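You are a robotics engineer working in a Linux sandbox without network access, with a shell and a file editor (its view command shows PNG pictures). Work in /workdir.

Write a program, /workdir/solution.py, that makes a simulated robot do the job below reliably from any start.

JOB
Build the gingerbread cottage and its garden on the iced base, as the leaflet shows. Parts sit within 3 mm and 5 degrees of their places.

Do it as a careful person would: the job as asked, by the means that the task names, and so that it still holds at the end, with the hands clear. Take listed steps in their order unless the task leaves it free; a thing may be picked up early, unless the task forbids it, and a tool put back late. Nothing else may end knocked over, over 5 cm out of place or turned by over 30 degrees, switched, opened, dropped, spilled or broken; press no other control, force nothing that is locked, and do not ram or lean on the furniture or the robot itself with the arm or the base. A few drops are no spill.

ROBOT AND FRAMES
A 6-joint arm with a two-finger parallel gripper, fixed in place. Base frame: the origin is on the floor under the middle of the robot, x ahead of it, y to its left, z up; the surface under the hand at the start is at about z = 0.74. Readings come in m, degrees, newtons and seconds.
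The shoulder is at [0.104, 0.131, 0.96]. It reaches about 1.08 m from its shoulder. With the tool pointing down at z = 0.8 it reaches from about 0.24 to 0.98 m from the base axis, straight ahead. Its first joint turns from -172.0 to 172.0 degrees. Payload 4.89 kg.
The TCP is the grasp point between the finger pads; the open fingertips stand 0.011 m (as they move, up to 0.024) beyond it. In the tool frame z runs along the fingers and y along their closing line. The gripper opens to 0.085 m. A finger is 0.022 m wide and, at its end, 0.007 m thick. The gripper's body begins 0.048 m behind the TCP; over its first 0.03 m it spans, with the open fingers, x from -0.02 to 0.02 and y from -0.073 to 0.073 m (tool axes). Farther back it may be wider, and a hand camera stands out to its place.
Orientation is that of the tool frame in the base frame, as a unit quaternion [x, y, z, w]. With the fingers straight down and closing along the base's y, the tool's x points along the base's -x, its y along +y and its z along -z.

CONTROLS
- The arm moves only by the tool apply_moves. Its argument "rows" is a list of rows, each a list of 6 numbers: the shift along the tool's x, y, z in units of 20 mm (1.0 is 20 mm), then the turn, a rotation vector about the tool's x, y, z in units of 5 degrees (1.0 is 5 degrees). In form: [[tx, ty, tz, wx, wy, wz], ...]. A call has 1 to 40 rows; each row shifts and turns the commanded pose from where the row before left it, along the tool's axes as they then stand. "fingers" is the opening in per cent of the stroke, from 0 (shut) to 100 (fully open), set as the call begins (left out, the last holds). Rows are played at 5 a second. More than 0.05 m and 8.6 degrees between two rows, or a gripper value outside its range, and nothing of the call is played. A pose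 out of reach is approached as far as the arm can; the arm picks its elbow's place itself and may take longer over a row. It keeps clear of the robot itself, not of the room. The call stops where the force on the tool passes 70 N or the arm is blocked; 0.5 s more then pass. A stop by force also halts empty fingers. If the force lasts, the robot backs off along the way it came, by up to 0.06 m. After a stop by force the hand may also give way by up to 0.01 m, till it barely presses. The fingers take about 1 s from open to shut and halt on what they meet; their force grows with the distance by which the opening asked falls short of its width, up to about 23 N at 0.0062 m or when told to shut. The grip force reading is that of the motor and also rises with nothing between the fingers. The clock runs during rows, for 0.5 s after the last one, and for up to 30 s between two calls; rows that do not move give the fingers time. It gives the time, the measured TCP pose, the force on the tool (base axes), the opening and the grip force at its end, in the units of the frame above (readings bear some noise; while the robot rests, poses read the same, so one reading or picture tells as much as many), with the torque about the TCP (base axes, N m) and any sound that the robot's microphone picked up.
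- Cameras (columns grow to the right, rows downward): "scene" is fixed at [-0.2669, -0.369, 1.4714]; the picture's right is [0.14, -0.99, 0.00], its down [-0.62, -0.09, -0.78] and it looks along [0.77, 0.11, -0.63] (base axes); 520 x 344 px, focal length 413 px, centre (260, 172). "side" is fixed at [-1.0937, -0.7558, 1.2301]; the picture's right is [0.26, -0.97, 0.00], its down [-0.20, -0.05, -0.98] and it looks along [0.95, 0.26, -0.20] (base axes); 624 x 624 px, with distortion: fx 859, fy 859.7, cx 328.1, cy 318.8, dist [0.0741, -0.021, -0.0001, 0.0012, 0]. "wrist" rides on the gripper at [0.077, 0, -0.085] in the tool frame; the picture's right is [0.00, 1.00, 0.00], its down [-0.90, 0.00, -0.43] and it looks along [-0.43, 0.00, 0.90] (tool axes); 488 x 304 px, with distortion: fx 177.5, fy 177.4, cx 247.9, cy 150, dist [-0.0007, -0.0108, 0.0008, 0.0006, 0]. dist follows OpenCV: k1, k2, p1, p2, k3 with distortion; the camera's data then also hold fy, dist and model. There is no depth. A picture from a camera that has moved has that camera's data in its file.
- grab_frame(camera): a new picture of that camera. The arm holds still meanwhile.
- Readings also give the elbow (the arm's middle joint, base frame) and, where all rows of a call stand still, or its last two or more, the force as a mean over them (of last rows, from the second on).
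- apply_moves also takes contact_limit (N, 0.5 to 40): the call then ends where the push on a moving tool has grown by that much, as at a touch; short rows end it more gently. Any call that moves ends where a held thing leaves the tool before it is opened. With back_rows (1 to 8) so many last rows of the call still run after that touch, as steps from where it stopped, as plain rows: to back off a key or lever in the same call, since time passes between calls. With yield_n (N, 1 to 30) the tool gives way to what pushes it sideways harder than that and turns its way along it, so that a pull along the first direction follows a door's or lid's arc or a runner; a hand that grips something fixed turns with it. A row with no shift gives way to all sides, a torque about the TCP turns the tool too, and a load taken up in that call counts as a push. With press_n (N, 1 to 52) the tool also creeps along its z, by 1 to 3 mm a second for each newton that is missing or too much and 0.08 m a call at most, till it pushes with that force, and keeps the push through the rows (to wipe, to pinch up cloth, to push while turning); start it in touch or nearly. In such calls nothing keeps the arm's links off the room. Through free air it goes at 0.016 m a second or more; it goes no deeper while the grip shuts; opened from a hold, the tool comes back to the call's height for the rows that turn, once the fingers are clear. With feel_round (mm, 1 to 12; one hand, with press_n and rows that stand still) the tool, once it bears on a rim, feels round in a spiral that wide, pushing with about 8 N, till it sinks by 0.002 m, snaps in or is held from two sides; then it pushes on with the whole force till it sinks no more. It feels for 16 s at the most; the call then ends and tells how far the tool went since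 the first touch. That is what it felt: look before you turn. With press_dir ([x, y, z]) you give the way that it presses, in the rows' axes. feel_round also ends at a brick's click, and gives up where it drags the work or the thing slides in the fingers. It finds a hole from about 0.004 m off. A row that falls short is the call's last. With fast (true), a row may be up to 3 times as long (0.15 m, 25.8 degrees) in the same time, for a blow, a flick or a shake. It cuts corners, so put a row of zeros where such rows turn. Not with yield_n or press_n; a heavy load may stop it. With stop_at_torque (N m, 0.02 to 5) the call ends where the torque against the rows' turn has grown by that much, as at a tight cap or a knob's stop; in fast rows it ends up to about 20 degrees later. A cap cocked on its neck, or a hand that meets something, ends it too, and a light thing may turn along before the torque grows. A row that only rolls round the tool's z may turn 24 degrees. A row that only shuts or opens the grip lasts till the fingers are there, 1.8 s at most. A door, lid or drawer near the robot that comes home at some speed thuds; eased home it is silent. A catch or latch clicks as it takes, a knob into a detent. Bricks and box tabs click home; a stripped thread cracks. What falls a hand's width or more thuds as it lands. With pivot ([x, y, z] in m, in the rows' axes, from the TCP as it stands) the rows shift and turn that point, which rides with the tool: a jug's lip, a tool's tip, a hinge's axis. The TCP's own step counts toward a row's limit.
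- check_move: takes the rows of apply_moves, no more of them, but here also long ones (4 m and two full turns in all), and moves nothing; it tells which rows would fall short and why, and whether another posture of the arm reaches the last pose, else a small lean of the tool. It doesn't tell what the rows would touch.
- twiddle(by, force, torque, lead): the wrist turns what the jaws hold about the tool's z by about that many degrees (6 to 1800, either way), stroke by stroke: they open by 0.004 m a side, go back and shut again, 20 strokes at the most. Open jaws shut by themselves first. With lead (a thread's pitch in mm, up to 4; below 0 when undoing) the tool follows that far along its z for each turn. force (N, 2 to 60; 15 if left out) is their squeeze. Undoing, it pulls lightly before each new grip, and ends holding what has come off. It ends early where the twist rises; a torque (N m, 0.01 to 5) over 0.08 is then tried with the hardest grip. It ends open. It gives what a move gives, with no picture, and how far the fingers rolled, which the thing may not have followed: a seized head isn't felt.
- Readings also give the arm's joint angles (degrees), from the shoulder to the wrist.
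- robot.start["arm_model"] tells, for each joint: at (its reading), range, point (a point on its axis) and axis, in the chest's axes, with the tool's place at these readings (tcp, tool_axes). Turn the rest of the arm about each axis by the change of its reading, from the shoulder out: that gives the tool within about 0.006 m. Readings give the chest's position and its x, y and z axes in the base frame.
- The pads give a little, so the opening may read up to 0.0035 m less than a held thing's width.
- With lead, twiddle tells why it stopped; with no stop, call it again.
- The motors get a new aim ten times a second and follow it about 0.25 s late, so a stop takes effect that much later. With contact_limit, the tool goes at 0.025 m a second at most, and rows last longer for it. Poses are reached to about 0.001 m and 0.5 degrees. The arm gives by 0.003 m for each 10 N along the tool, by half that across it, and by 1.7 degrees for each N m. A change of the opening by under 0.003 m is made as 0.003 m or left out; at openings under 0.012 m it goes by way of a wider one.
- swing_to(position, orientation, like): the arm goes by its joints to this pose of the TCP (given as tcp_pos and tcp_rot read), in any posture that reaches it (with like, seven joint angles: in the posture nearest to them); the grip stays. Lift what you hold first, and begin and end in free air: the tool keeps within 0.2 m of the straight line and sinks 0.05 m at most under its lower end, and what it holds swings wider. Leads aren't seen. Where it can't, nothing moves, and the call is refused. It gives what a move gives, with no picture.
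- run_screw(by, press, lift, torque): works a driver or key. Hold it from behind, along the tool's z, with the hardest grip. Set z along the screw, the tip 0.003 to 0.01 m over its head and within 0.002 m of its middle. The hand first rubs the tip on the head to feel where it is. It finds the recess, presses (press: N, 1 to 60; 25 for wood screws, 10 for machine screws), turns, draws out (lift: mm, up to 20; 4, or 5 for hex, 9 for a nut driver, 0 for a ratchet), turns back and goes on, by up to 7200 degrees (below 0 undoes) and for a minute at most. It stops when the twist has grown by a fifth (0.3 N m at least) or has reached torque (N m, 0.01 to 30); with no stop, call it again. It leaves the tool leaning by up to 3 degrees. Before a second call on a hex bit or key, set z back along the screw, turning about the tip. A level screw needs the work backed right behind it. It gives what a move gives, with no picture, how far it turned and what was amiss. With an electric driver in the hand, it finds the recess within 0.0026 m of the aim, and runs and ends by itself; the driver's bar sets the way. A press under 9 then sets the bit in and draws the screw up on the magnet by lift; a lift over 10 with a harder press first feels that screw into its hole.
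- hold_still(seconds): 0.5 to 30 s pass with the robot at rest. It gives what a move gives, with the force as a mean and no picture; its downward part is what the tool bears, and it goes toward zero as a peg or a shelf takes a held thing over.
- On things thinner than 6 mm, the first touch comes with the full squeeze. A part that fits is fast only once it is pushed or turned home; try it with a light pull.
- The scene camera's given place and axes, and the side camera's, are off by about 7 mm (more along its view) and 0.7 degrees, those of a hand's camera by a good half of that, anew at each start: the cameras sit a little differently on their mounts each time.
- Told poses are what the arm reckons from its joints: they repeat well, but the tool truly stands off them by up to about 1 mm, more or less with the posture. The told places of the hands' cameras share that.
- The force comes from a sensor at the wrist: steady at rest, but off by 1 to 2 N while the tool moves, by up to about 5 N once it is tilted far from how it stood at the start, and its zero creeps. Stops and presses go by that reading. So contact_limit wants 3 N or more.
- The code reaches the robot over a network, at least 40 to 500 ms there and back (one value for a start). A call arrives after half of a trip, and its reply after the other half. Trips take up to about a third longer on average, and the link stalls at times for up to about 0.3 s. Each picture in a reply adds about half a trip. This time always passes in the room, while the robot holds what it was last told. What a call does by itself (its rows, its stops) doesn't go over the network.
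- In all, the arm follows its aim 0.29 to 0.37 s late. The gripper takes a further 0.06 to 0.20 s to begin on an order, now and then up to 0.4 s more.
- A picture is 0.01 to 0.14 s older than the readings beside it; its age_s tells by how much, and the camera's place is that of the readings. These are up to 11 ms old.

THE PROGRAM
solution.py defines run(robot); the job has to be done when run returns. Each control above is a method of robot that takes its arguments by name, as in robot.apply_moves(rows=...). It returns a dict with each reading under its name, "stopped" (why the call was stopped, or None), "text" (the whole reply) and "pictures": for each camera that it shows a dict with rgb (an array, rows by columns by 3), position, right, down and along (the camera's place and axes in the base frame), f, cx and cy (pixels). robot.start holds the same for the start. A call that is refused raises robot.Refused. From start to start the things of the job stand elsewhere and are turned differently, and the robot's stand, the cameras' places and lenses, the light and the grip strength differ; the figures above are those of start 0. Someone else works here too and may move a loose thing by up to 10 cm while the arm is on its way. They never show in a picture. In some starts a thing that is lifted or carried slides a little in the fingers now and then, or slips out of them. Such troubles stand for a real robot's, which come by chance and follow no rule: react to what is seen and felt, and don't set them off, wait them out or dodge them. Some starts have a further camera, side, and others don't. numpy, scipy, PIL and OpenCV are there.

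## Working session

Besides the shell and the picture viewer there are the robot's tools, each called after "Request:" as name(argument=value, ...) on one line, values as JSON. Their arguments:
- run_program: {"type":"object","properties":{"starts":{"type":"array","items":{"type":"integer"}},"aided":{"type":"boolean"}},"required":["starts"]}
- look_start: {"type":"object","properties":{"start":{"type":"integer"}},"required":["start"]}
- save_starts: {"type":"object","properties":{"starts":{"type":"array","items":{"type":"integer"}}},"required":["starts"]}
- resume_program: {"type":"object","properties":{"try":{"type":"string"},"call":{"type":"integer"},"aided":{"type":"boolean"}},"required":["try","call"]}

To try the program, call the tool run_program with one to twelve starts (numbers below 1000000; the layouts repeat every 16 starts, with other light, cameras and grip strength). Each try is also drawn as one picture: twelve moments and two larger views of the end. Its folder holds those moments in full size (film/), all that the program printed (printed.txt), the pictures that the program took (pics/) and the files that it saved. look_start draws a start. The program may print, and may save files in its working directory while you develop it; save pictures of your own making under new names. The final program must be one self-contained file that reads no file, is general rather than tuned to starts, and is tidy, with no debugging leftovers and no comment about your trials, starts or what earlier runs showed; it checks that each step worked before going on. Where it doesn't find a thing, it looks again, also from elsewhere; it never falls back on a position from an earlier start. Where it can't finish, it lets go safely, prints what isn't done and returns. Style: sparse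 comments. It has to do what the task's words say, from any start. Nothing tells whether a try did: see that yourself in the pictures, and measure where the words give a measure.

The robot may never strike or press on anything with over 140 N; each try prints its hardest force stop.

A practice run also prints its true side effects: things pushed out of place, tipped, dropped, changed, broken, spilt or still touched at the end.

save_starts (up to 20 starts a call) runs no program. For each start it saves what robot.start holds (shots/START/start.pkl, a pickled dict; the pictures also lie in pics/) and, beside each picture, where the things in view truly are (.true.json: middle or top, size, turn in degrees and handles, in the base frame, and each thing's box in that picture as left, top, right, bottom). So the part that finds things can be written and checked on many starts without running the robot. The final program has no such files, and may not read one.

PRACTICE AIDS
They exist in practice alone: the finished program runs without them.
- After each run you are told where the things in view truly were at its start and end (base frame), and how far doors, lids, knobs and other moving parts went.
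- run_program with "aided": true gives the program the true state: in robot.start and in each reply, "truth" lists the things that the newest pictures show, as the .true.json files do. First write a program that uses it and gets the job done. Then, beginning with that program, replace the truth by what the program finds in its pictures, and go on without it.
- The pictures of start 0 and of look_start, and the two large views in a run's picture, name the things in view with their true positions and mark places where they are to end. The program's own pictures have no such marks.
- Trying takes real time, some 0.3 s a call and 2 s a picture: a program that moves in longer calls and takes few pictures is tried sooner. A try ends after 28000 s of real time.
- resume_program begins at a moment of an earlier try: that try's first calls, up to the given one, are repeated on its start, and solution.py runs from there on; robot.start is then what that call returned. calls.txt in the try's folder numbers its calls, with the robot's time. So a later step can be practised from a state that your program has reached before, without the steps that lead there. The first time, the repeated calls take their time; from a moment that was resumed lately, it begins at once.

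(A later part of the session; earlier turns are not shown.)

```bash
cd /workdir; cat src/30_arm.py; cat src/40_bench.py
```

```text
# ---------------------------------------------------------------- the arm

STILL = [0.0] * 6
TRAVEL_STEP = 30.0
FINE_STEP = 3.0


def hand_balls(opening):
    """Rows of centre and radius that cover the hand and its camera, in the tool frame."""
    tip, inner = fingertip(opening), opening / 2
    balls = []
    for side in (-1, 1):
        balls += [(x, side * (inner + y), tip - 0.5, 0.5) for x in (-10.5, -3.5, 3.5, 10.5) for y in (0.5, 6.5)]
        balls += [(x, side * (inner + 4 + 0.2 * back), tip - back, 4)
                  for x in (-7, 0, 7) for back in (4, 10, 16, 22, 28, 34)]
        joint, knuckle = np.array([inner + 22, tip - 48]), np.array([51 + 0.12 * opening, -63 - 0.27 * opening])
        links = [joint + (knuckle - joint) * k for k in np.linspace(-0.15, 1, 6)] + [(inner + 10, tip - 40)]
        balls += [(x, side * y, z, 9) for x in (-8, 8) for y, z in links]
        balls += [(x, side * (inner / 2 + 10), z, 11) for x in (-9, 9) for z in (-40, -55, -70)]
    balls += [(0, 0, z, 42) for z in range(-92, -250, -25)]
    return np.array(balls + [(86, 0, -102, 28), (55, 0, -128, 22)], float)


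class Arm:
    def __init__(self, robot):
        self.robot = robot
        model = robot.start['arm_model']
        chest = np.array(robot.start['chest position']) * 1000
        self.zero, self.limits = np.array(model['at']), np.array(model['range'])
        self.points, self.axes = np.array(model['point']) * 1000 + chest, np.array(model['axis'])
        x_axis, _, z_axis = model['tool_axes']
        self.rest = from_axes(np.array(model['tcp']) * 1000 + chest, x_axis, z_axis)
        self.note(robot.start)
        self.aim = self.tool
        self.holding = False

    def note(self, reply):
        self.tool = frame(np.array(reply['tcp_pos']) * 1000,
                          Rotation.from_quat(reply['tcp_rot']).as_rotvec(degrees=True))
        self.joints = np.array(reply['joint angles'], float)
        self.opening = reply['gripper_width'] * 1000
        self.force = np.array(reply.get('mean force') or reply['wrist_force'], float)
        self.squeeze = reply['gripper_force']
        self.stopped = reply['stopped']

    def chain(self, joints):
        """The tool's pose, and a point and the axis of each joint."""
        pose, points, axes = np.eye(4), [], []
        for turn, point, axis in zip(joints - self.zero, self.points, self.axes):
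            points.append(carry(pose, point))
            axes.append(pose[:3, :3] @ axis)
            pose = pose @ frame(point, axis * turn) @ frame(-point)
        return pose @ self.rest, np.array(points), np.array(axes)

    def solve(self, goal, joints):
        for _ in range(12):
            pose, points, axes = self.chain(joints)
            miss = np.r_[goal[:3, 3] - pose[:3, 3], 4 * turn_of(goal @ inv(pose))]
            if np.linalg.norm(miss) < 1:
                within = (joints >= self.limits[:, 0] + 3) & (joints <= self.limits[:, 1] - 3)
                return joints if within[self.axes.any(1)].all() and joints[3] > 15 else None
            slope = np.vstack([np.radians(np.cross(axes, pose[:3, 3] - points)).T, 4 * axes.T])
            joints = joints + np.clip(np.linalg.solve(slope.T @ slope + 0.02 * np.eye(7), slope.T @ miss), -25, 25)
        return None

    def link_balls(self, joints):
        points = self.chain(joints)[1]
        centres = np.vstack([np.linspace(points[3], points[4], 8), np.linspace(points[4], points[5], 4),
                             np.linspace(points[5], points[6], 3)])
        return np.column_stack([centres, np.full(len(centres), 58.0)])

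    def route(self, start, joints, goal):
        """A straight way to the goal that the joints allow: a function of progress, and stations on it."""
        quaternion = Rotation.from_matrix(goal[:3, :3] @ start[:3, :3].T).as_quat()
        short = (2 * np.degrees(np.arctan2(quaternion[2], quaternion[3])) + 180) % 360 - 180
        lean = turn_of(yawed((0, 0, 0), -short) @ goal @ inv(start))
        shift = goal[:3, 3] - start[:3, 3]
        for yaw in (short, short - np.copysign(360, short)):
            def way(done, yaw=yaw):
                pose = yawed((0, 0, 0), yaw * done) @ frame(turn=lean * done) @ start
                pose[:3, 3] = start[:3, 3] + shift * done
                return pose

            turn = abs(yaw) + np.linalg.norm(lean)
            stations, now = [], joints
            for done in np.linspace(0, 1, 2 + int(max(turn / 12, np.linalg.norm(shift) / 15)))[1:]:
                now = self.solve(way(done), now)
                if now is None:
                    break
                stations.append((way(done), now))
            else:
                return way, turn, stations
        return None

    def play(self, poses, **options):
        """Rows count from the commanded pose, which no reading tells, so aim keeps track of it."""
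        for first in range(0, len(poses), 40):
            batch = poses[first:first + 40]
            steps = [inv(last) @ pose for last, pose in zip([self.aim] + batch, batch)]
            rows = [[float(v) for v in np.r_[step[:3, 3] / 20, turn_of(step) / 5]] for step in steps]
            self.note(self.robot.apply_moves(rows=rows, **options))
            self.aim = self.tool if self.stopped else batch[-1]
            if self.holding and ('left the tool' in (self.stopped or '') or self.squeeze < 0.4):
                raise Slipped('it slipped out of the fingers')
            if self.stopped:
                return False
        return True

    def move(self, *goals, step=TRAVEL_STEP):
        """Goes through the goals in free air."""
        poses, pose, joints = [], self.aim, self.joints
        for goal in goals:
            found = self.route(pose, joints, goal)
            if found is None:
                raise Trouble('a pose is out of reach')
            way, turn, stations = found
            count = 1 + int(max(turn / 7.5, gap(pose, goal)[0] / step))
            poses += [way(done) for done in np.linspace(0, 1, count + 1)[1:]]
            pose, joints = goal, stations[-1][1]
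        if not self.play(poses + [pose]):
            raise Trouble('the arm was stopped: ' + self.stopped)
        miss = inv(self.aim) @ self.tool
        self.aim = self.aim @ frame(0.3 * miss[:3, 3], 0.3 * turn_of(miss))

    def land(self, goal):
        """Comes down exactly on the goal. The joints stick in small moves, so each try starts from above."""
        for _ in range(4):
            self.move(raised(goal, 14), goal, step=8)
            if np.linalg.norm((self.tool - goal)[:2, 3]) + gap(self.tool, goal)[1] < 0.55:
                break

    def feel(self, goal, limit=4.0, step=FINE_STEP):
        """Creeps straight to the goal, or till it touches something. Gives the way left."""
        shift = self.aim[:3, 3] - goal[:3, 3]
        count = 1 + int(np.linalg.norm(shift) / step)
        if self.play([frame(shift * left) @ goal for left in np.linspace(1, 0, count + 1)[1:]], contact_limit=limit):
            return 0.0
        left = (self.tool - goal)[:3, 3] @ unit(shift)
        self.aim = frame(unit(shift) * left) @ goal
        return left

    def fingers(self, opening):
        self.note(self.robot.apply_moves(rows=[STILL] * 2, fingers=float(np.clip(opening / 0.87, 0, 100))))
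        return self.opening

    def picture(self, camera):
        return self.robot.grab_frame(camera=camera)['pictures'][camera]


# ---------------------------------------------------------------- the robot at the board

CAMERA = frame((77, 0, -85), (0, -25.5, 0))
DOWN = frame(turn=(0, 180, 0))
HALF_TURN = yawed((0, 0, 0), 180)
RACKS = [frame((-300, y, 0)) for y in (-100, -30, 40, 110)]
TABLE_TOP = box(1000, 1000, -60, -BOARD_THICKNESS), frame()
BOARD = box(420, 150, -BOARD_THICKNESS, 0), frame()
LEAFLET = Prism([(215, -10), (350, 270), (500, 270), (500, -10)], 600), yawed((0, 0, 0), 90)
FITTINGS = [(box(128, 98, 0, ICING - 2), frame()), (box(13, 13, 0, 20), frame((-210, -100, 0))),
            *[(box(70, 12, 0, 12), rack) for rack in RACKS],
            *[(box(44, 12, 0, 12), frame((x, 105, 0))) for x in (225, 325)],
            *[(box(14, 6, 0, 18), frame((355, y, 0))) for y in (-78, -2)]]


def hand_down(point, heading):
    """The tool pointing down, with its camera looking toward the heading."""
    return yawed(point, heading) @ DOWN


def viewpoint(target, heading, elevation, distance):
    return yawed(target, heading) @ frame(turn=(0, 90 + elevation, 0)) @ frame((0, 0, -distance)) @ inv(CAMERA)


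def placed(pose, balls):
    return np.column_stack([carry(pose, balls[:, :3]), balls[:, 3]])


def clearance(balls, things):
    return min((shape.distance(carry(inv(pose), balls[:, :3])) - balls[:, 3]).min() for shape, pose in things)


class Bench:
    """Knows the board's pose and the parts; load is the part in the hand and held its pose in the tool frame."""

    def __init__(self, robot):
        self.arm = Arm(robot)
        self.first_pictures = robot.start['pictures']
        self.mount, self.tint = np.eye(4), 1.0
        self.board = self.load = self.held = None
        self.parts = []

    def known(self, *but):
        return [(part.shape, part.pose) for part in self.parts
                if part.pose is not None and part is not self.load and part not in but]

    def things(self, *but):
        fixed = [TABLE_TOP, BOARD, LEAFLET, *FITTINGS]
        return [(shape, self.board @ pose) for shape, pose in fixed] + self.known(*but)

    def screens(self, *but):
        """All that may hide an edge in a picture."""
        load = [(self.load.shape, self.arm.tool @ self.held)] if self.load and self.load not in but else []
        return [(shape, self.board @ pose) for shape, pose in FITTINGS] + self.known(*but) + load

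    def look(self):
        return View(self.arm.picture('wrist'), self.mount, self.arm.tool, self.arm.opening, self.tint)

    def look_at(self, point, heading, elevation=64.5, distance=200):
        """A picture of the point from the nearest viewpoint that is free; the heading is in the board frame."""
        target = carry(inv(self.board), point)
        for turn, lower, farther in sorted(itertools.product((0, 25, -25, 50, -50, 90, -90), (0, 10, -10, 20), (0, 40, 80)),
                                           key=lambda k: abs(k[0]) / 2 + abs(k[1]) + k[2] / 4):
            plan = self.plan(self.board @ viewpoint(target, heading + turn, elevation - lower, distance + farther), 8)
            if plan:
                self.arm.move(*plan)
                return self.look()
        raise Trouble('no viewpoint is free')

    def overviews(self, first):
        """Wide pictures, of this point first and then of the whole board."""
        self.arm.fingers(80)
        targets = carry(self.board, [(-200, 0, 0), (0, -110, 0), (260, 0, 0), (0, 120, 0), (-330, 0, 0)])
        targets = sorted(targets, key=lambda target: np.linalg.norm(target - first))
        yield self.look_at(first, 90, 75, 290)
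        for heading in (110, 20):
            for target in targets:
                yield self.look_at(target, heading, 75, 300)

    def find_base(self):
        arm = self.arm
        height = TABLE + BOARD_THICKNESS
        views = [View(picture, tool=arm.tool if name == 'wrist' else None, opening=arm.opening)
                 for name, picture in self.first_pictures.items()]
        guesses = sorted((spot_base(view, height, arm.tool[:2, 3], 750, 6) for view in views), key=lambda g: -g[0])
        spots = [pose[:2, 3] for score, pose in guesses if score > 0.4]
        spots += [600 * np.array([np.cos(a), np.sin(a)]) for a in np.radians([-30, 0, -60, 30])]
        for spot in spots:
            goal = hand_down((*(spot - 40 * unit(spot)), height + 280), np.degrees(np.arctan2(spot[1], spot[0])))
            if arm.route(arm.tool, arm.joints, goal) is None:
                continue
            arm.move(goal)
            view = self.look()
            score, board = spot_base(view, height, spot, 330, 3)
            if score > 0.45:
                board, share = refine([view], BASE_TOP, board, (10, 10, 20, 0, 0, 5), reaches=(4, 3, 2, 1.5))
                if share > 0.6:
                    return board
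        raise Trouble('the iced base was not found')

    def survey(self):
        """Finds the base, calibrates the hand's camera on it and takes the grey of the board."""
        self.board = self.find_base()
        views, boards = [], []
        for heading, elevation in ((90, 85), (90, 52), (0, 75), (-30, 58), (180, 60), (170, 82)):
            view = self.look_at(carry(self.board, ICING * UP), heading, elevation, 185)
            board = search([view], BASE_TOP, around(self.board, x=(10, 1), y=(10, 1), z=(8, 4)))
            board, share = refine([view], BASE_TOP, board, (5, 5, 8, 2, 2, 2), reaches=(4, 3, 2, 1.5))
            if share > 0.5:
                views.append(view)
                boards.append(board)
        if len(views) < 4:
            raise Trouble('the iced base was not seen well enough')
        self.mount, self.board, miss = calibrate(views, boards, self.board)
        if miss > 0.5:
            raise Trouble('the views of the base do not agree')
        bare = carry(self.board, [(x, y, 0) for x in span(160, 20) for y in (-130, 130)])
        grey = np.median(np.vstack([colours[seen] for colours, seen in (view.colours(bare) for view in views)]), 0)
        self.tint = np.array([1, 1, 0.92]) * grey[1] / grey

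    def board_in(self, view):
        """The board's pose as this picture shows it, which cancels the arm's own error here."""
        board, share = refine([view], BASE_TOP, self.board, (1, 1, 0.5, 0, 0, 0.2), self.screens())
        return board if share > 0.5 else self.board

    def tool_balls(self):
        balls = hand_balls(self.arm.opening)
        if self.load:
            rims = np.vstack([self.load.shape.edges(1e4 * np.array(eye))[::2, :3] for eye in ((0, 1, 0), (1, 0.5, -1))])
            balls = np.vstack([balls, np.column_stack([carry(self.held, rims), np.zeros(len(rims))])])
        return balls

    def room(self, stations, balls, things):
        return clearance(np.vstack([np.vstack([placed(pose, balls), self.arm.link_balls(joints)])
                                    for pose, joints in stations]), things)

    def legs(self, corners):
        """The stations on each leg of a way through these poses, or None where the joints don't allow it."""
        pose, joints, legs = self.arm.tool, self.arm.joints, []
        for corner in corners:
            found = self.arm.route(pose, joints, corner)
            if found is None:
                return None
            legs.append(found[2])
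            pose, joints = found[2][-1]
        return legs

    def plan(self, goal, margin=2.0, via=None, then=None):
        """The lowest free way to the goal: up, across and down. The arm has to have room for a last move to then."""
        arm, things, balls = self.arm, self.things(), self.tool_balls()
        if clearance(placed(goal, balls), things) < margin:
            return None
        low, high = sorted((arm.aim[2, 3], goal[2, 3]))
        for height in (low, *np.arange(high, self.board[2, 3] + 330, 20)):
            for marks in ([] if via is None else [[arm.aim, via, goal]]) + [[arm.aim, goal]]:
                corners = [raised(pose, max(height - pose[2, 3], 0)) for pose in marks] + [goal]
                legs = self.legs(corners + [goal if then is None else then])
                if (legs and clearance(arm.link_balls(legs[-1][-1][1]), things) > 2
                        and self.room(sum(legs[1:-2], []), balls, things) > 12
                        and self.room(legs[-2], balls, things) >= margin):
                    return [c for c, last in zip(corners, [arm.aim] + corners) if max(gap(c, last)) > 0.01] or [goal]
        return None

    def travel(self, goals, step=TRAVEL_STEP, **options):
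        """Goes to the first of these poses that has a free way, and gives its index."""
        for index, goal in enumerate(goals):
            plan = self.plan(goal, **options)
            if plan:
                self.arm.move(*plan, step=step)
                return index
        raise Trouble('no way is free')

    def reach(self, part, grips, opening, back):
        """Brings the open hand to stand back from the first grip (in the part's frame) that has room; gives that grip."""
        self.arm.fingers(opening)
        things, balls = self.things(part), hand_balls(opening)
        for grip in grips:
            tool = part.pose @ grip
            hover = tool @ frame((0, 0, -back))
            if min(clearance(placed(tool @ frame((0, 0, -k)), balls), things) for k in (0, back / 2)) > 1:
                plan = self.plan(hover, then=tool)
                if plan:
                    self.arm.move(*plan)
                    return grip
        raise Trouble('the hand has no room to take it')

    def grasp(self, part, grip, back, width, light=False):
        """Comes in along the fingers and shuts them on the part."""
        arm, tool = self.arm, part.pose @ grip
        arm.move(tool @ frame((0, 0, -back)))
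        if arm.feel(tool, 5, 5) > 2:
            raise Trouble('the fingers met something')
        if light:
            for short in (0.3, 0.5, 0.6, 0.6):
                arm.fingers(width + 7)
                arm.fingers(width - short)
                if arm.squeeze > 2:
                    break
        else:
            arm.fingers(width - 3)
        if arm.squeeze < 0.8 or abs(arm.opening - width) > 2.9:
            raise Trouble('the fingers did not close on it')
        self.load, self.held, arm.holding = part, inv(arm.tool) @ part.pose, True

    def release(self, back):
        """Opens the fingers and draws them back."""
        arm = self.arm
        self.load.pose = arm.tool @ self.held
        self.load, self.held, arm.holding = None, None, False
        arm.fingers(min(arm.opening + 15, 85))
        arm.move(arm.aim @ frame((0, 0, -back)), step=10)

    def lose_load(self):
        part = self.load
        part.pose, part.hint = None, carry(self.arm.tool @ self.held, part.middle)
        self.load, self.held, self.arm.holding = None, None, False

    def back_off(self):
        """Gets the hand clear after a step that failed."""
        arm = self.arm
        if not self.load:
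            arm.fingers(min(max(arm.opening + 12, 22), 85))
            arm.feel(arm.aim @ frame((0, 0, -40)), 10, 5)
        arm.feel(raised(arm.aim, 25 if self.load else 50), 10, 5)
```

```bash
cd /workdir; cat src/50_parts.py
```

```text
# ---------------------------------------------------------------- the parts

class Part:
    """home and place are in the board frame. pose is where the part was last seen; if None, hint is where to look."""
    middle = np.zeros(3)
    lies_loose = False
    patience = 8

    def __init__(self, bench, name, shape, home, place):
        self.bench, self.arm = bench, bench.arm
        self.name, self.shape, self.place = name, shape, place
        self.home, self.hint = home, carry(bench.board, home[:3, 3])
        self.pose = None
        self.done = False
        self.tries = 0

    def fit(self, views, pose, doubt):
        return refine(views, self.shape, pose, doubt, self.bench.screens(self))

    def in_place(self):
        place = self.bench.board @ self.place
        return (np.linalg.norm(carry(self.pose, self.middle) - carry(place, self.middle)) < 3
                and self.askew(inv(place) @ self.pose) < 5)

    def askew(self, turned):
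        return min(gap(turned, way)[1] for way in (np.eye(4), HALF_TURN))

    def advance(self):
        """Takes the next step with this part. It is done once it is seen in its place."""
        if self.bench.load is not self:
            if self.pose is None or not self.confirm():
                self.hint = self.hint if self.pose is None else carry(self.pose, self.middle)
                self.pose = None
                self.hunt()
            self.done = self.in_place()
            if self.done:
                return
        self.tries += 1
        self.work()

    def work(self):
        if self.bench.load is not self:
            self.fetch()
        self.put()

    def put_back(self):
        bench = self.bench
        goals = [bench.board @ self.home @ way @ inv(bench.held) for way in (np.eye(4), HALF_TURN)]
        goal = goals[bench.travel([raised(goal, 30) for goal in goals], 14)]
        self.arm.feel(raised(goal, -2), 3)
        bench.release(45)


class Biscuit(Part):
    """A wall, gable or tree. It waits in a rack and goes entry mm down into slots or notches.

    grip is the height at which it is taken, and stop a flat spot of icing beside its place.
    """
    SEATED = (3, 0.7, 0.5, 4, 0.2, 0.5)
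    LOOSE = (3, 3, 3, 4, 3, 3)
    CARRY_HEIGHT = 22

    def __init__(self, bench, name, shape, home, place, grip, entry, stop):
        super().__init__(bench, name, shape, home, place)
        self.grip, self.entry, self.stop = grip, entry, stop
        self.middle = shape.middle
        self.pose = bench.board @ home
        self.fragile = shape in (NOTCHED_TREE, POINTED_TREE)
        self.views = []

    def doubt(self):
        local = inv(self.bench.board @ self.home) @ self.pose
        return self.SEATED if abs(local[1:3, 3]).max() < 1.5 else self.LOOSE

    def confirm(self):
        bench = self.bench
        lengthwise = (inv(bench.board) @ self.pose)[:3, 0]
        heading = 150 if abs(lengthwise[0]) > 0.7 else 125
        guess, self.views = self.pose, []
        for turn in (0, -100):
            self.views.append(bench.look_at(carry(guess, self.middle), heading + turn, 60, 135 + self.middle[2]))
            pose = search(self.views, self.shape, around(guess, x=(5, 1), rx=(7, 0.7)), bench.screens(self))
            pose, share = self.fit(self.views, pose, self.doubt())
            if share > 0.45:
                self.pose = pose
                if turn or self.doubt() == self.SEATED or self.in_place():
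                    return True
        return False

    def hunt(self):
        bench = self.bench
        colour = is_green if self.fragile else is_brown
        known = bench.known(self)
        for overview in bench.overviews(np.r_[self.hint[:2], bench.board[2, 3]]):
            mask = cv2.erode((patch(overview, colour, known) > 0).astype(np.uint8), np.ones((2, 2), np.uint8))
            _, _, stats, centres = cv2.connectedComponentsWithStats(mask)
            points = [overview.at_height(centre, bench.board[2, 3] + 20)
                      for centre, area in zip(centres[1:], stats[1:, 4]) if area > 60]
            points = [point for point in points if (abs(carry(inv(bench.board), point)[:2]) < (520, 220)).all()]
            for point in sorted(points, key=lambda point: np.linalg.norm(point - self.hint))[:2]:
                self.views = [bench.look_at(point, heading, 58, 220) for heading in (20, 90, 160)]
                patches = [patch(view, colour, known) for view in self.views]
                upturn = frame(self.middle, (0, 180, 0)) @ frame(-self.middle)
                fits = [self.fit(self.views, pose @ way, self.LOOSE)
                        for pose in best_covers(self.views, patches, self.shape, point) for way in (np.eye(4), upturn)]
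                pose, share = max(fits, key=lambda fit: fit[1])
                if share > 0.5:
                    self.pose = pose
                    return
        raise Trouble('it was not found')

    def fetch(self):
        bench, arm = self.bench, self.arm
        top = self.shape.high[2]
        back = top + 28 - self.grip
        grips = sorted((hand_down((0, 0, self.grip), heading) for heading in (0, 180)),
                       key=lambda grip: gap(self.pose @ grip, bench.board @ hand_down((0, 0, 0), 170))[1])
        grip = bench.reach(self, grips, 24, back + 6)
        pose, share = self.fit(self.views + [bench.look()], self.pose, self.doubt())
        if share < 0.4:
            raise Trouble('it is no longer there')
        self.pose = pose
        bench.grasp(self, grip, back, 7, self.fragile)
        shift = (grip @ bench.held)[:3, 3] * (1, 0, 1)
        bench.held = inv(grip) @ frame(shift)
        arm.move(arm.aim @ frame((0, 0, -18)), step=6)

    def touch_down(self, stop):
        """Sets the foot on flat icing, which levels the part and tells how deep it hangs in the fingers."""
        bench, arm = self.bench, self.arm
        arm.feel(raised(stop @ inv(bench.held), -1.5), 3 if self.fragile else 5)
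        sunk = (arm.tool @ bench.held - stop)[2, 3]
        bench.held = inv(arm.tool) @ raised(arm.tool @ bench.held, -sunk)
        return sunk

    def sight(self):
        """Measures the base and the held part in one picture, and gives the board's pose."""
        bench, view = self.bench, self.bench.look()
        bench.held = inv(view.tool) @ refine([view], self.shape, view.tool @ bench.held, (0, 0.5, 0, 0.5, 0, 0.5))[0]
        return bench.board_in(view)

    def corner_first(self, seat):
        """Dips one corner into the slot, draws it to the slot's end and lets the rest follow."""
        arm, half = self.arm, self.shape.outline[0, 0]
        tilt = np.degrees(np.arcsin(3 / half))

        def corner_at(x, z, tilt):
            return seat @ frame((half + x, 0, z), (0, tilt, 0)) @ frame((-half, 0, 0)) @ inv(self.bench.held)

        arm.land(corner_at(-2.5, 13, tilt))
        if arm.feel(corner_at(-2.5, 5.5, tilt), 3):
            return False
        arm.move(corner_at(1.5, 5.5, tilt), corner_at(1.5, 5, 0), corner_at(0, 4, 0), step=1.5)
        return arm.feel(corner_at(0, -2.5, 0), 3 if self.fragile else 5) < 5

    def straight_down(self, seat):
        arm, goal = self.arm, seat @ inv(self.bench.held)
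        arm.land(raised(goal, self.entry + 10))
        return arm.feel(raised(goal, -2.5), 3 if self.fragile else 5) < 8

    def put(self):
        bench, arm = self.bench, self.arm
        facing = bench.board @ hand_down((0, 0, 0), 135)
        places = sorted((self.place, self.place @ HALF_TURN), key=lambda p: gap(bench.board @ p @ inv(bench.held), facing)[1])
        stops = [bench.board @ frame((*self.stop, ICING) - self.place[:3, 3]) @ place for place in places]
        hovers = [raised(stop @ inv(bench.held), self.CARRY_HEIGHT) for stop in stops]
        along = min((bench.board @ frame((np.copysign(165, self.home[0, 3]), self.stop[1], ICING + self.CARRY_HEIGHT))
                     @ way @ inv(bench.held) for way in (np.eye(4), HALF_TURN)), key=lambda via: gap(via, arm.aim)[1])
        choice = bench.travel(hovers, step=14, via=along if gap(arm.aim, hovers[0])[0] > 150 else None)
        place, stop = places[choice], stops[choice]
        for miss in (0, 0.8, -0.8, 1.6, -1.6):
            self.touch_down(stop)
            above = raised(bench.board @ place @ inv(bench.held), self.entry + 14)
            arm.move(raised(arm.aim, above[2, 3] - arm.aim[2, 3]), above, step=12)
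            board = self.sight()
            if self.entry == 10:
                seated = self.corner_first(board @ place @ frame((0, miss, 0)))
            else:
                seated = self.straight_down(board @ place @ frame((miss, 0, 0)))
            if seated:
                bench.release(self.shape.high[2] - self.grip + 45)
                return
            arm.move(raised(above, 6), raised(stop @ inv(bench.held), above[2, 3] + 6 - (stop @ inv(bench.held))[2, 3]), step=8)
        raise Trouble('it did not go into its place')


class Knobbed(Part):
    """A part that is found by a round knob of one colour."""

    def knobs(self, view, height):
        """Knobs in the picture that aren't on a part that is in its place."""
        fixed = [(part.shape, part.pose) for part in self.bench.parts if part.done]
        points = blobs(view, self.colour, height, self.radius)
        return [point for point in points if not any(
            shape.hides(carry(inv(pose), point[None]), carry(inv(pose), view.eye))[0] for shape, pose in fixed)]

    def triangulate(self, point):
        """Two close views of the knob near this point, and its middle. None if it doesn't show in both."""
        views, points = [], []
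        for heading in (45, 135, 90, 200):
            view = self.bench.look_at(point, heading, 64, 175)
            seen = [p for p in self.knobs(view, point[2]) if np.linalg.norm(p - point) < 60]
            if seen:
                point = min(seen, key=lambda p: np.linalg.norm(p - point))
                views.append(view)
                points.append(point)
            if len(views) == 2:
                return views, crossing([view.eye for view in views], points)
            if heading == 135 and not views:
                break
        return None

    def hunt(self):
        bench = self.bench
        for overview in bench.overviews(np.r_[self.hint[:2], bench.board[2, 3]]):
            points = [point for point in self.knobs(overview, bench.board[2, 3] + 15)
                      if (abs(carry(inv(bench.board), point)[:2]) < (540, 260)).all()]
            for point in sorted(points, key=lambda point: np.linalg.norm(point - self.hint))[:3]:
                found = self.triangulate(point)
                self.pose = found and self.measure(*found)
                if self.pose is not None:
                    return
        raise Trouble('it was not found')


class Roof(Knobbed):
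    colour, radius = staticmethod(is_red), 10
    lies_loose = True

    def measure(self, views, knob):
        poses = np.vstack([around(yawed(knob, yaw), rx=(48, 4), ry=(48, 4)) for yaw in range(0, 180, 4)])
        pose = search(views, ROOF, poses @ frame(-GUMDROP))
        pose, share = self.fit(views, search(views, ROOF, around(pose, x=(4, 2), y=(4, 2), z=(4, 2), rz=(3, 1.5))), (3,) * 6)
        return pose if share > 0.55 else None

    def confirm(self):
        heading = 90 if self.pose[2, 2] > 0.9 else 90 + np.copysign(50, (inv(self.bench.board) @ self.pose)[0, 2])
        views = [self.bench.look_at(self.pose[:3, 3], heading, 60, 200)]
        pose = search(views, ROOF, around(self.pose, x=(6, 1), y=(6, 1), rz=(6, 1.5)), self.bench.screens(self))
        self.pose, share = self.fit(views, pose, (2, 2, 1, 2, 2, 3))
        return share > 0.5 and self.in_place()

    def fetch(self):
        bench, arm = self.bench, self.arm
        facing = bench.board @ hand_down((0, 0, 0), 90)
        grips = sorted((hand_down((0, 0, 32), heading) for heading in range(0, 360, 45)),
                       key=lambda grip: gap(self.pose @ grip, facing)[1] + 400 * abs(grip[1, 0]))
        grip = bench.reach(self, grips, 40, 45)
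        view = bench.look()
        pose, share = self.fit([view], self.pose, (2, 2, 1, 1, 1, 2))
        if share < 0.55 or not any(np.linalg.norm(p - carry(pose, GUMDROP)) < 5
                                   for p in blobs(view, is_red, carry(pose, GUMDROP)[2], self.radius)):
            self.pose = None
            raise Trouble('it is no longer there')
        self.pose = pose
        bench.grasp(self, grip, 22, 18)
        arm.move(arm.aim @ frame((0, 0, -40)), step=8)

    def sight(self):
        bench, view = self.bench, self.bench.look()
        knob = from_axes(carry(view.tool @ bench.held, GUMDROP), view.tool[:3, 0], view.tool[:3, 2])
        poses = around(knob, x=(10, 1), z=(12, 1), ry=(6, 1.5)) @ inv(knob) @ view.tool @ bench.held
        pose, share = refine([view], ROOF, search([view], ROOF, poses), (1, 0.5, 1, 1, 1, 1))
        if share > 0.4:
            bench.held = inv(view.tool) @ pose
        return bench.board_in(view)

    def put(self):
        bench, arm = self.bench, self.arm
        ways = sorted((np.eye(4), HALF_TURN), key=lambda way: -(self.place @ way @ inv(bench.held))[2, 0])

        def tool_at(board, x, z):
            return board @ self.place @ frame((x, 0, z)) @ way @ inv(bench.held)

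        way = ways[bench.travel([bench.board @ self.place @ frame((-6, 0, 28)) @ way @ inv(bench.held) for way in ways], 14)]
        board = self.sight()
        arm.move(tool_at(board, -1.5, 14))
        left = arm.feel(tool_at(board, -1.5, -4), 3.5)
        if not 1 < left < 6.5:
            raise Trouble('it did not come to lie on the gables')
        bench.release(40)


class Stick(Part):
    lies_loose = True

    def __init__(self, bench, name, shape, home, place):
        super().__init__(bench, name, shape, home, place)
        self.pose = bench.board @ home
        self.views = []

    def askew(self, turned):
        return min(angle(turned[:3, 1], way) for way in ((0, 1, 0), (0, -1, 0)))

    def confirm(self):
        bench = self.bench
        self.views = [bench.look_at(self.pose[:3, 3], 45, 64.5, 170)]
        pose = search(self.views, STICK, around(self.pose, x=(5, 1), y=(20, 1)), bench.screens(self))
        self.pose, share = self.fit(self.views, pose, (3, 3, 1, 1, 0, 2))
        return share > 0.45

    def hunt(self):
        raise Trouble('it was not found')

    def fetch(self):
        bench, arm = self.bench, self.arm
        facing = bench.board @ hand_down((0, 0, 0), 90)
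        grips = sorted((hand_down((0, 0, fingertip(12) - 4), heading) for heading in (90, -90)),
                       key=lambda grip: gap(self.pose @ grip, facing)[1])
        grip = bench.reach(self, grips, 32, 30)
        pose, share = self.fit(self.views + [bench.look()], self.pose, (3, 3, 1, 1, 0, 2))
        if share < 0.4:
            raise Trouble('it is no longer there')
        self.pose = pose
        bench.grasp(self, grip, 14, 12)
        arm.move(raised(arm.aim, 30), step=8)

    def put(self):
        bench, arm = self.bench, self.arm
        facing = bench.board @ hand_down((0, 0, 0), 90)
        places = sorted((self.place, self.place @ HALF_TURN), key=lambda p: gap(bench.board @ p @ inv(bench.held), facing)[1])
        place = places[bench.travel([bench.board @ raised(place, 22) @ inv(bench.held) for place in places], 14)]
        view = bench.look()
        bench.held = inv(view.tool) @ refine([view], STICK, view.tool @ bench.held, (0.5, 1, 2, 1, 0, 0.5))[0]
        goal = bench.board_in(view) @ place @ inv(bench.held)
        arm.move(raised(goal, 12))
        if arm.feel(raised(goal, -2), 3) > 9:
            raise Trouble('it did not come to lie on the ridge')
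        bench.release(40)


class Lollipop(Knobbed):
    """It is planted with the hand aslant. If it can't be taken that way, it is first laid on a free spot."""
    colour, radius = staticmethod(is_orange), 15
    middle = 0.39 * TIP
    lies_loose = True
    patience = 30
    FREE_SPOT = (240, -60, 15)
    STOP = (26, 12, ICING - SLOT_FLOOR)

    def askew(self, turned):
        return angle(turned[:3, 2], UP)

    def in_hole(self, pose):
        return np.linalg.norm(carry(pose, TIP) - carry(self.bench.board @ self.place, TIP)) < 6

    def measure(self, views, knob):
        screens = self.bench.screens(self)
        ball = search(views, BALL, around(frame(knob), x=(5, 1), y=(5, 1), z=(8, 1)), screens)
        ball, share = refine(views, BALL, ball, (3, 3, 3, 0, 0, 0), screens)
        if share < 0.5:
            return None
        poses = np.array([ball @ yawed((0, 0, 0), yaw) @ frame(turn=(0, 90 - dip, 0))
                          for yaw in range(0, 360, 2) for dip in range(-14, 27, 2)])
        tip = carry(self.bench.board @ self.place, TIP)
        planted = ball[2, 3] - tip[2] > 55
        pose = from_axes(ball[:3, 3], (1, 0, 0), ball[:3, 3] - tip) if planted else whitest(views, poses)
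        pose, share = self.fit(views, pose, (1, 1, 1, 3, 3, 0))
        return pose if share > 0.5 else None

    def confirm(self):
        bench = self.bench
        views = [bench.look_at(carry(self.pose, TIP / 2), heading, 50, 170) for heading in (150, 230)]
        poses = around(bench.board @ self.place @ frame(TIP), rx=(18, 1), ry=(18, 1)) @ frame(-TIP)
        self.pose, share = self.fit(views, search(views, LOLLIPOP, poses, bench.screens(self)), (2, 2, 1, 3, 3, 0))
        return share > 0.5 and self.in_hole(self.pose)

    @staticmethod
    def plantable(held):
        stick = -held[:3, 2]
        return 24 < angle(stick, UP) < 60 and angle(stick * (1, 1, 0), (1, 0, 0)) < 35

    def grips(self):
        """Ways to take the ball from above, the handiest first."""
        ball, stick = self.pose[:3, 3], -self.pose[:3, 2]
        rated = []
        for lean, toward, heading in itertools.product((0, 12, 24, 36, 48), range(0, 360, 30), range(0, 360, 15)):
            tool = yawed(ball, toward) @ frame(turn=(0, lean, 0)) @ hand_down((0, 0, 0), heading - toward)
            local = stick @ tool[:3, :3]
            if (lean or not toward) and abs(local[1]) < 0.6 and local[2] > -0.2:
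                grip = inv(self.pose) @ tool @ frame((2, 0, 8 - fingertip(30)))
                cost = abs(angle(local, UP) - 42) if self.plantable(inv(grip)) else 200 + lean
                rated.append((cost + 100 * abs(local[1]), len(rated), grip))
        return [grip for _, _, grip in sorted(rated)]

    def fetch(self):
        bench, arm = self.bench, self.arm
        grip = bench.reach(self, self.grips(), 44, 45)
        pose, share = refine([bench.look()], BALL, self.pose, (1, 1, 0.3, 0, 0, 0), bench.screens(self))
        if share < 0.4:
            self.pose = None
            raise Trouble('it is no longer there')
        self.pose = pose
        bench.grasp(self, grip, 22, 28.5)
        bench.held[1, 3] = 0
        arm.move(raised(arm.aim, 40), step=8)

    def put_back(self):
        bench, arm = self.bench, self.arm
        turned = inv(bench.board) @ arm.aim @ bench.held
        turned[:3, 3] = 0
        poses = sorted((yawed(self.FREE_SPOT, yaw) @ turned for yaw in range(0, 360, 15)), key=lambda pose: pose[1, 2])
        goals = [bench.board @ pose @ inv(bench.held) for pose in poses]
        goal = goals[bench.travel([raised(goal, 30) for goal in goals], 14)]
        arm.feel(raised(goal, -2), 3)
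        bench.release(45)
        self.pose, self.hint = None, self.pose[:3, 3]

    def sight(self, stop):
        """Sets the tip on flat icing, where one picture tells its place. Gives the board's pose."""
        bench, arm = self.bench, self.arm
        if arm.feel(raised(stop @ inv(bench.held), -8), 3) == 0:
            raise Trouble('its tip did not touch the icing')
        view = bench.look()
        board = bench.board_in(view)
        tip = carry(inv(board) @ view.tool @ bench.held, TIP)
        nib = search([view], NIB, around(board @ frame((*tip[:2], ICING)), x=(12, 0.4), y=(8, 0.4)))
        ball = carry(view.tool, bench.held[:3, 3]) + (ICING - tip[2]) * UP
        pose = from_axes(nib[:3, 3], (view.tool @ bench.held)[:3, 0], ball - nib[:3, 3]) @ frame(-TIP)
        bench.held = inv(view.tool) @ pose
        return board

    def put(self):
        bench, arm = self.bench, self.arm
        if not self.plantable(bench.held):
            return self.put_back()
        places = sorted((self.place @ yawed((0, 0, 0), yaw) for yaw in range(0, 360, 15)),
                        key=lambda place: (place @ inv(bench.held))[0, 2])
        things, balls = bench.things(), hand_balls(44)
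        places = [p for p in places if clearance(placed(bench.board @ p @ inv(bench.held), balls), things) > 6]
        stops = [bench.board @ frame(self.STOP) @ place for place in places]
        choice = bench.travel([raised(stop, 20) @ inv(bench.held) for stop in stops], 14)
        board = self.sight(stops[choice])
        for miss in ((0, 0), (3, 0), (-3, 0), (0, 3), (0, -3)):
            goal = board @ frame((*miss, 0)) @ places[choice] @ inv(bench.held)
            arm.move(raised(arm.aim, 8), step=6)
            arm.land(raised(goal, 16))
            if arm.feel(raised(goal, -4), 3) < 7:
                return bench.release(45)
        raise Trouble('it did not go into its hole')

    def straighten(self):
        """The square hole has play. Eased over from one corner into the far one, the stick stays there upright."""
        bench, arm = self.bench, self.arm
        lean = (inv(bench.board @ self.place) @ self.pose)[:3, 3] * (1, 1, 0)
        corner = np.sign(lean)
        goal = -0.6 * corner if abs(lean[:2]).min() > 7.5 else 9.5 * corner
        way = unit(goal - lean)

        def behind(board, ball, back):
            point = ball - (23 + back) * way + (fingertip(16) - 8) * UP
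            return board @ self.place @ hand_down(point, np.degrees(np.arctan2(way[1], way[0])))

        arm.fingers(16)
        bench.travel([raised(behind(bench.board, lean, 6), 30)])
        board = bench.board_in(bench.look())
        if arm.feel(behind(board, lean, 6), 3):
            raise Trouble('the fingers met something')
        arm.move(behind(board, goal, 0), step=1.2)
        arm.move(behind(board, goal, 8), step=1.2)
        arm.move(raised(arm.aim, 35))

    def work(self):
        if self.bench.load is not self and self.in_hole(self.pose):
            self.straighten()
        else:
            super().work()


# ---------------------------------------------------------------- the job

def kit(bench):
    """The parts in the leaflet's order."""
    def wall(name, rack, x):
        return Biscuit(bench, name, WALL, rack, yawed((x, HOUSE[1], SLOT_FLOOR), 90), 66, 10, (x - 14, HOUSE[1]))

    def gable(name, rack, y, stop):
        return Biscuit(bench, name, GABLE, rack, frame((HOUSE[0], y, ICING)), 102, 56, (HOUSE[0], stop))

    def roof(name, y, yaw):
        place = yawed((*HOUSE, ICING + 118), yaw) @ frame(turn=(0, 45, 0)) @ frame((41.2, 0, 0))
        return Roof(bench, name, ROOF, yawed((240, y, 0), 90), place)

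    return [wall('right wall', RACKS[1], HOUSE[0] + 42), wall('left wall', RACKS[0], HOUSE[0] - 42),
            gable('window gable', RACKS[3], HOUSE[1] + 40, 82), gable('door gable', RACKS[2], HOUSE[1] - 40, -74),
            roof('left roof', -90, 180), roof('right roof', 10, 0),
            Stick(bench, 'candy stick', STICK, frame((355, -40, 20)), frame((*HOUSE, ICING + 124.5))),
            Biscuit(bench, 'notched tree', NOTCHED_TREE, frame((225, 105, 0)), frame((*TREE, SLOT_FLOOR)),
                    72, 10, (88, -5)),
            Biscuit(bench, 'pointed tree', POINTED_TREE, frame((325, 105, 0)), yawed((*TREE, SLOT_FLOOR), 90),
                    107.5, 82, (100, 18)),
            Lollipop(bench, 'lollipop', LOLLIPOP, frame((-200, 0, 0)), frame((*HOLE, SLOT_FLOOR + 66)))]


def build(bench):
    """Works on the first part that isn't done. What only lies in its place is seen to again after any trouble."""
    while not all(part.done for part in bench.parts):
        part = bench.load or next(part for part in bench.parts if not part.done)
        if part.tries > part.patience:
            raise Trouble(f'the {part.name} could not be put in its place')
        try:
            part.advance()
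        except Trouble as trouble:
            print(f'{part.name}: {trouble}')
            part.tries += 1
            if isinstance(trouble, Slipped):
                bench.lose_load()
            bench.back_off()
            for other in bench.parts:
                other.done &= not other.lies_loose


def run(robot):
    bench = Bench(robot)
    try:
        bench.survey()
        bench.parts = kit(bench)
        build(bench)
        robot.hold_still(seconds=8)
        for part in bench.parts:
            part.done = not part.lies_loose
        build(bench)
        print('The cottage and its garden are built.')
    except (Trouble, robot.Refused) as trouble:
        print(f'Stopped: {trouble}. Not done:', ', '.join(p.name for p in bench.parts if not p.done) or 'all parts')
    try:
        if bench.load:
            bench.load.put_back()
        bench.arm.move(raised(bench.arm.aim, 60))
    except (Trouble, robot.Refused) as trouble:
        print(f'The hand could not be taken away: {trouble}.')
```

```bash
cd /workdir; cat src/dbg.py; cat tmp/key.sh; ls; ls tmp | head -100
```

```text
# ---- development only
import pickle, traceback, time, os
_LOG = {'views': [], 'fits': [], 'calls': [], 'held': [], 'truth': []}
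_job = [None]
_truth = [None]
def _pic(self, camera):
    r = self.robot.grab_frame(camera=camera)
    _truth[0] = r.get('truth')
    return r['pictures'][camera]
Arm.picture = _pic
def _fmt(pose):
    return '%s %s' % (np.round(pose[:3, 3], 1).tolist(), np.round(turn_of(pose), 1).tolist())
_view_init = View.__init__
def _vi(self, picture, mount=np.eye(4), tool=None, opening=None, tint=1.0):
    _view_init(self, picture, mount, tool, opening, tint)
    self.n = len(_LOG['views'])
    _LOG['views'].append((picture, mount, tool, opening, tint))
    j = _job[0]
    _LOG['held'].append((j.load.name, j.held, _name(j.load.shape)) if j and j.load else None)
    _LOG['truth'].append(_truth[0])
    if j and j.load and _truth[0]:
        ts = [t for t in _truth[0] if j.load.name.split()[-1] in t['name']]
        if ts:
            t = min(ts, key=lambda t: np.linalg.norm(np.array(t['centre']) * 1000 - tool[:3, 3]))
            print('  T v%d' % self.n, 'true-est', np.round(carry(inv(j.board), np.array(t['centre']) * 1000) - carry(inv(j.board) @ tool @ j.held, j.load.middle), 1), 'tilt', t['tilt'])
View.__init__ = _vi
def _name(shape):
    return [k for k, v in globals().items() if v is shape and k.isupper()][0]
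_refine = refine
def refine(views, shape, pose, doubt, *a, **k):
    out = _refine(views, shape, pose, doubt, *a, **k)
    others = a[0] if a else k.get('others', ())
    b = _job[0].board if _job[0].board is not None else np.eye(4)
    pts = [v.project(carry(out[0], v.visible_edges(shape, out[0], others)[:, :3])) for v in views]
    _LOG['fits'].append(([v.n for v in views], _name(shape), pose, out[0], out[1], pts, b))
    print('  fit#%d %s v%s %.2f by %s at %s' % (len(_LOG['fits']) - 1, _name(shape), [v.n for v in views], out[1], _fmt(inv(pose) @ out[0]), _fmt(inv(b) @ out[0])))
    return out
_note = Arm.note
def _nt(self, reply):
    _note(self, reply)
    self.reply = reply
    _LOG['calls'].append({k: v for k, v in reply.items() if k not in ('pictures', 'arm_model')})
    extra = [l for l in reply['text'].split('\n') if l.split(':')[0] not in ('clock', 'tcp_pos', 'tcp_rot', 'wrist_force', 'mean force', 'torque', 'gripper_width', 'gripper_force', 'joint angles', 'elbow', 'chest position', 'chest axes', "joints allow a turn about the tool's z of") and 'changed by as much' not in l]
    if extra: print('  !! t=%.1f' % reply['clock'], extra)
Arm.note = _nt
def _wrap(cls, name, post=None):
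    f = vars(cls)[name]
    def g(self, *a, **k):
        if post is None: print('==', name, getattr(self, 'name', ''), 't=%.0f' % _job[0].arm.reply['clock'], 'cpu %.0f' % time.process_time(), 'call', len(_LOG['calls']) + len(_LOG['views']) - len(_job[0].first_pictures) - 1)
        r = f(self, *a, **k)
        if post: post(self, r, *a, **k)
        return r
    setattr(cls, name, g)
def _pm(self, r, *goals, **k):
    d, a = gap(self.tool, goals[-1])
    if d > 1.8 or a > 0.7: print('  landed off %.2f mm %.2f deg' % (d, a))
_wrap(Arm, 'move', _pm)
_wrap(Arm, 'feel', lambda self, r, goal, *a, **k: print('  feel left %.2f' % r, np.round((inv(goal) @ self.tool)[:3, 3], 1), 'stop' if self.stopped else '', self.force, 'w %.1f g %.1f' % (self.opening, self.squeeze)))
_wrap(Bench, 'grasp', lambda self, r, *a, **k: print('  grasped w %.1f g %.1f' % (self.arm.opening, self.arm.squeeze), 'held', _fmt(self.held)))
_wrap(Bench, 'survey', lambda self, r: print('  mount', _fmt(self.mount), 'board', _fmt(self.board), 'tint', np.round(self.tint, 2)))
_wrap(Biscuit, 'touch_down', lambda self, r, *a: print('  touch-down: hung lower by %.1f' % r))
for _c in (Part, Biscuit, Knobbed, Roof, Stick, Lollipop):
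    for _n in list(vars(_c)):
        if _n in ('fetch', 'put', 'hunt', 'confirm', 'put_back', 'straighten', 'stand_up', 'regrip'): _wrap(_c, _n)
_job_init = Bench.__init__
def _ji(self, robot):
    _job[0] = self
    _job_init(self, robot)
Bench.__init__ = _ji
_run = run
def run(robot):
    try:
        _run(robot)
    except Exception:
        print(traceback.format_exc())
    finally:
        print('\n' * 45)
        print('END t=%.0f cpu %.0f views %d' % (_job[0].arm.reply['clock'], time.process_time(), len(_LOG['views'])), 'not done:', [p.name for p in _job[0].parts if not p.done])
        pickle.dump(_LOG, open('log.pkl', 'wb'))


def _restore(robot, run, done):
    L = pickle.load(open('/workdir/runs/%s/log.pkl' % run, 'rb'))
    bench = Bench(robot)
    bench.mount, bench.board, bench.tint = L['views'][-1][1], L['fits'][-1][6], L['views'][-1][4]
    bench.parts = kit(bench)
    for part in bench.parts[:done]:
        part.pose, part.done = bench.board @ part.place, True
    return bench, L
def _true(bench, key):
    r = bench.arm.robot.grab_frame(camera='scene')
    ts = [t for t in r['truth'] + bench.arm.robot.grab_frame(camera='wrist')['truth'] if key in t['name']]
    t = ts[0]
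    print('  TRUE', key, np.round(carry(inv(bench.board), np.array(t['centre']) * 1000), 1), 'tilt', t['tilt'], 'yaw', t['yaw'])
    return t
#!/bin/bash
# key.sh RUN : troubles only
for d in /workdir/runs/$1*; do echo "## $(basename $d)"; grep -E '^[a-zA-Z]|!!' $d/printed.txt | cut -c1-150 | uniq -c | head -${2:-14}; done
build.sh
core.py
pics
runs
shots
solution.py
src
start0
tmp
a.png
all_scene.png
all_wrist.png
b.png
cal0.py
cal1.py
cal7.pkl
calls.py
cov1.py
ev.py
exp1.py
exp10.py
exp2.py
exp3.py
exp4.py
exp5.py
exp6.py
exp7.py
exp8.py
exp9.py
fits.py
fore.py
geo.py
imp.py
inhand.pkl
inhand2.pkl
inhand_data.py
key.sh
lay.py
leaf.py
lg.py
lol.py
masks.py
mont.py
o1.txt
o2.txt
pipe1.py
plant.py
rect.py
roof1.py
src_029
src_old
st1.py
st2.py
st3.py
st4.py
strip.py
t1.py
tip.py
tr.py
track1.py
track2.py
zoom.py
```

```bash
cd /workdir; ls runs | tail -20; ls runs/029_start7 ; ls start0/pics; cat tmp/fits.py; cat tmp/tr.py; cat tmp/calls.py; cat tmp/cov1.py; cat tmp/st3.py
```

```text
018_start4
018_start5
018_start6
018_start8
019_start0
020_start7
021_start7
022_start7
023_start7
024_start7
025_start7
026_start7
027_start7
028_start7
029_start0
029_start1
029_start2
029_start4
029_start5
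029_start6
000_scene.json
000_scene.png
000_side.json
000_side.png
000_wrist.json
000_wrist.png
import sys; sys.path.insert(0,'/workdir')
from core import *
import pickle, glob
run=glob.glob("/workdir/runs/"+sys.argv[1].zfill(3).replace(":","_start")+("*" if ":" not in sys.argv[1] else ""))[0]
L=pickle.load(open(run+'/log.pkl','rb'))
ims=[];S=float(__import__('os').environ.get('S',2))
for a in sys.argv[2:]:
    if a[0]=='v': items=[(int(a[1:]),None,a)]
    else:
        f=L['fits'][int(a)]; items=[(n,p,'#%s v%d %s %.2f'%(a,n,f[1],f[4])) for n,p in zip(f[0],f[5])]
    for n,p,t in items:
        v=View(*L['views'][n]); im=v.rgb[:,:,::-1].astype('u1')
        im=cv2.resize(im,None,fx=S,fy=S,interpolation=cv2.INTER_CUBIC)
        cs=cv2.findContours(cv2.resize(v.free,None,fx=S,fy=S),cv2.RETR_LIST,cv2.CHAIN_APPROX_NONE)[0]; cv2.drawContours(im,cs,-1,(160,80,0),1)
        if p is not None:
            for q in (p+0.5)*S-0.5: cv2.circle(im,tuple(np.round(q*16).astype(int)),10,(0,255,0),-1,cv2.LINE_AA,4)
        W=int(320*S);H=int(260*S)
        c=(p.mean(0)*S if p is not None and len(p) else np.array([244,130])*S)
        x0=int(np.clip(c[0]-W/2,0,im.shape[1]-W));y0=int(np.clip(c[1]-H/2,0,im.shape[0]-H))
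        im=im[y0:y0+H,x0:x0+W].copy(); cv2.putText(im,t,(5,18),0,0.55,(0,255,255),1,cv2.LINE_AA); ims.append(im)
cols=min(3,len(ims))
while len(ims)%cols: ims.append(ims[0]*0)
cv2.imwrite('/workdir/tmp/a.png',np.vstack([np.hstack(ims[i:i+cols]) for i in range(0,len(ims),cols)]))
import sys; sys.path.insert(0,'/workdir')
from core import *
import pickle, glob
# tr.py RUN:start key : truth in the board frame, whenever it changes
run=glob.glob("/workdir/runs/"+sys.argv[1].zfill(3).replace(":","_start")+("*" if ":" not in sys.argv[1] else ""))[0]
L=pickle.load(open(run+'/log.pkl','rb')); b=L['fits'][-1][6]; seen=set()
for n,tr in enumerate(L['truth']):
    for t in tr or []:
        if any(k in t['name'] for k in sys.argv[2:]):
            s='%s %s tilt %s yaw %.0f z %s'%(t['name'],np.round(carry(inv(b),np.array(t['centre'])*1000),1),t['tilt'],(t['yaw']-turn_of(b)[2]+180)%360-180,t['foot_top_z'])
            if s not in seen: seen.add(s); print('v%d'%n,s)
import sys,pickle,glob,numpy as np
sys.path.insert(0,'/workdir')
from core import *
run=glob.glob(f'/workdir/runs/{sys.argv[1]}*')[0]
L=pickle.load(open(run+'/log.pkl','rb'))
b=(L['fits'] or pickle.load(open('/workdir/runs/020_start7/log.pkl','rb'))['fits'])[-1][6]
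t0,t1=float(sys.argv[2]),float(sys.argv[3])
for c in L['calls']:
    if t0<=c['clock']<=t1:
        T=inv(b)@frame(np.array(c['tcp_pos'])*1000,Rotation.from_quat(c['tcp_rot']).as_rotvec(degrees=True))
        print('%.1f'%c['clock'],np.round(T[:3,3],1),'F',c['wrist_force'],'T',c['torque'],'w %.1f'%(c['gripper_width']*1000),'g',c['gripper_force'],(c['stopped'] or '')[:110])
import sys; sys.path.insert(0,'/workdir')
from core import *
import pickle, time
for run,vs,shape,known,pt in (('029_start2',(25,26,27),GABLE,'',(-238,-11,45)),('029_start6',(21,22,23),GABLE,'d',(-224,130,20)),('029_start5',(13,14,15),WALL,'dwl',(-92,50,30))):
    L=pickle.load(open('runs/%s/log.pkl'%run,'rb')); b=L['fits'][-1][6]
    views=[View(*L['views'][n]) for n in vs]
    kn=[(s,b@frame((-300,y,0))) for c,s,y in (('d',GABLE,40),('w',GABLE,110),('l',WALL,-100)) if c in known]
    if shape is GABLE: kn+=[(WALL,b@yawed((x,5,8),90)) for x in (-72,12)]
    patches=[patch(v,is_brown,kn) for v in views]
    t=time.time(); ps=best_covers(views,patches,shape,carry(b,pt)); print('t %.1f'%(time.time()-t))
    upturn = frame(shape.middle, (0, 180, 0)) @ frame(-shape.middle)
    for p in ps:
        for way in (np.eye(4),upturn):
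            q,sh=refine(views,shape,p@way,(3,3,3,4,3,3),[(s,b@p_) for s,p_ in FITTINGS]+kn,(4,3,2,1.5,1.5))
            print('  %.2f'%sh,carry(inv(b)@q,shape.middle).round(1),'tilt %.1f'%angle(q[:3,2],UP),'moved %.1f %.1f'%gap(p@way,q))
# synthetic
rng=np.random.default_rng(1)
def paint(view,shape,pose):
    m=np.zeros(view.free.shape,np.uint8); o=shape.outline
    P=[np.round(view.project(carry(pose,np.column_stack([o[:,0],np.full(len(o),y),o[:,1]])))*8).astype(np.int32) for y in (-3.5,3.5)]
    for q in P: cv2.fillPoly(m,[q],1,shift=3)
    for i in range(len(o)): cv2.fillConvexPoly(m,np.array([P[0][i-1],P[0][i],P[1][i],P[1][i-1]]),1,shift=3)
    m=cv2.morphologyEx(m,cv2.MORPH_CLOSE,DISC)
    return (2*m.astype(np.float32)-1)*view.free
for name,shape in (('wall',WALL),('gable',GABLE),('notched',NOTCHED_TREE),('pointed',POINTED_TREE)):
    out=[]
    for k in range(12):
        c=carry(b,(-92,40,25))+rng.normal(0,8,3)
        pose=yawed(c,rng.uniform(0,360))@frame(turn=(rng.choice([0,90,90,rng.uniform(0,110)]),0,0))@frame(turn=rng.normal(0,4,3))@frame(-shape.middle)
        ps=best_covers(views,[paint(v,shape,pose) for v in views],shape,c+rng.normal(0,10,3))
        upturn = frame(shape.middle, (0, 180, 0)) @ frame(-shape.middle)
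        e=min((gap(p@w@h@frame(shape.middle),pose@frame(shape.middle))[::-1] for p in ps for w in (np.eye(4),upturn) for h in (np.eye(4),HALF_TURN)))
        out.append('%.0f/%.0f'%e[::-1])
    print(name,' '.join(out))
import sys; sys.path.insert(0,'/workdir')
from core import *
import pickle,time
for run,vs,pl in (('020_start7',(26,27,38,39,32,33,4,5,10),(355,-40,20)),('020_start7',(41,49,85,60,61),(-30,5,142.5)),('029_start1',(26,32,38,39,40,41,42,43,44,45,46,47),(355,-40,20)),('029_start4',(26,33,34),(355,-40,20)),('029_start2',(24,),(355,-40,20))):
    L=pickle.load(open('runs/%s/log.pkl'%run,'rb')); b=L['fits'][-1][6]
    for n in vs:
        v=View(*L['views'][n]); ys=np.arange(-57,57.1,1.0)
        c,seen=v.colours(carry(b,np.array(pl)+ys[:,None]*(0,1,0)))
        mid=carry(inv(b),v.at_height((244,110),b[2,3]))
        pts=RANDOM.uniform((mid[0]-300,-200,0),(mid[0]+300,210,60),(30000,3)); pts[::5,2]+=90
        t=time.time(); pose,sc=stripiest([v],carry(b,pts))
        print(run,n,'seen',seen.sum(),'score %.3f'%sc,'px err %.0f'%np.linalg.norm(v.project(pose[:3,3])-v.project(carry(b,pl))),(inv(b)@pose)[:3,3].round(),'t %.1f'%(time.time()-t))ls: cannot access 'runs/029_start7': No such file or directory
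```

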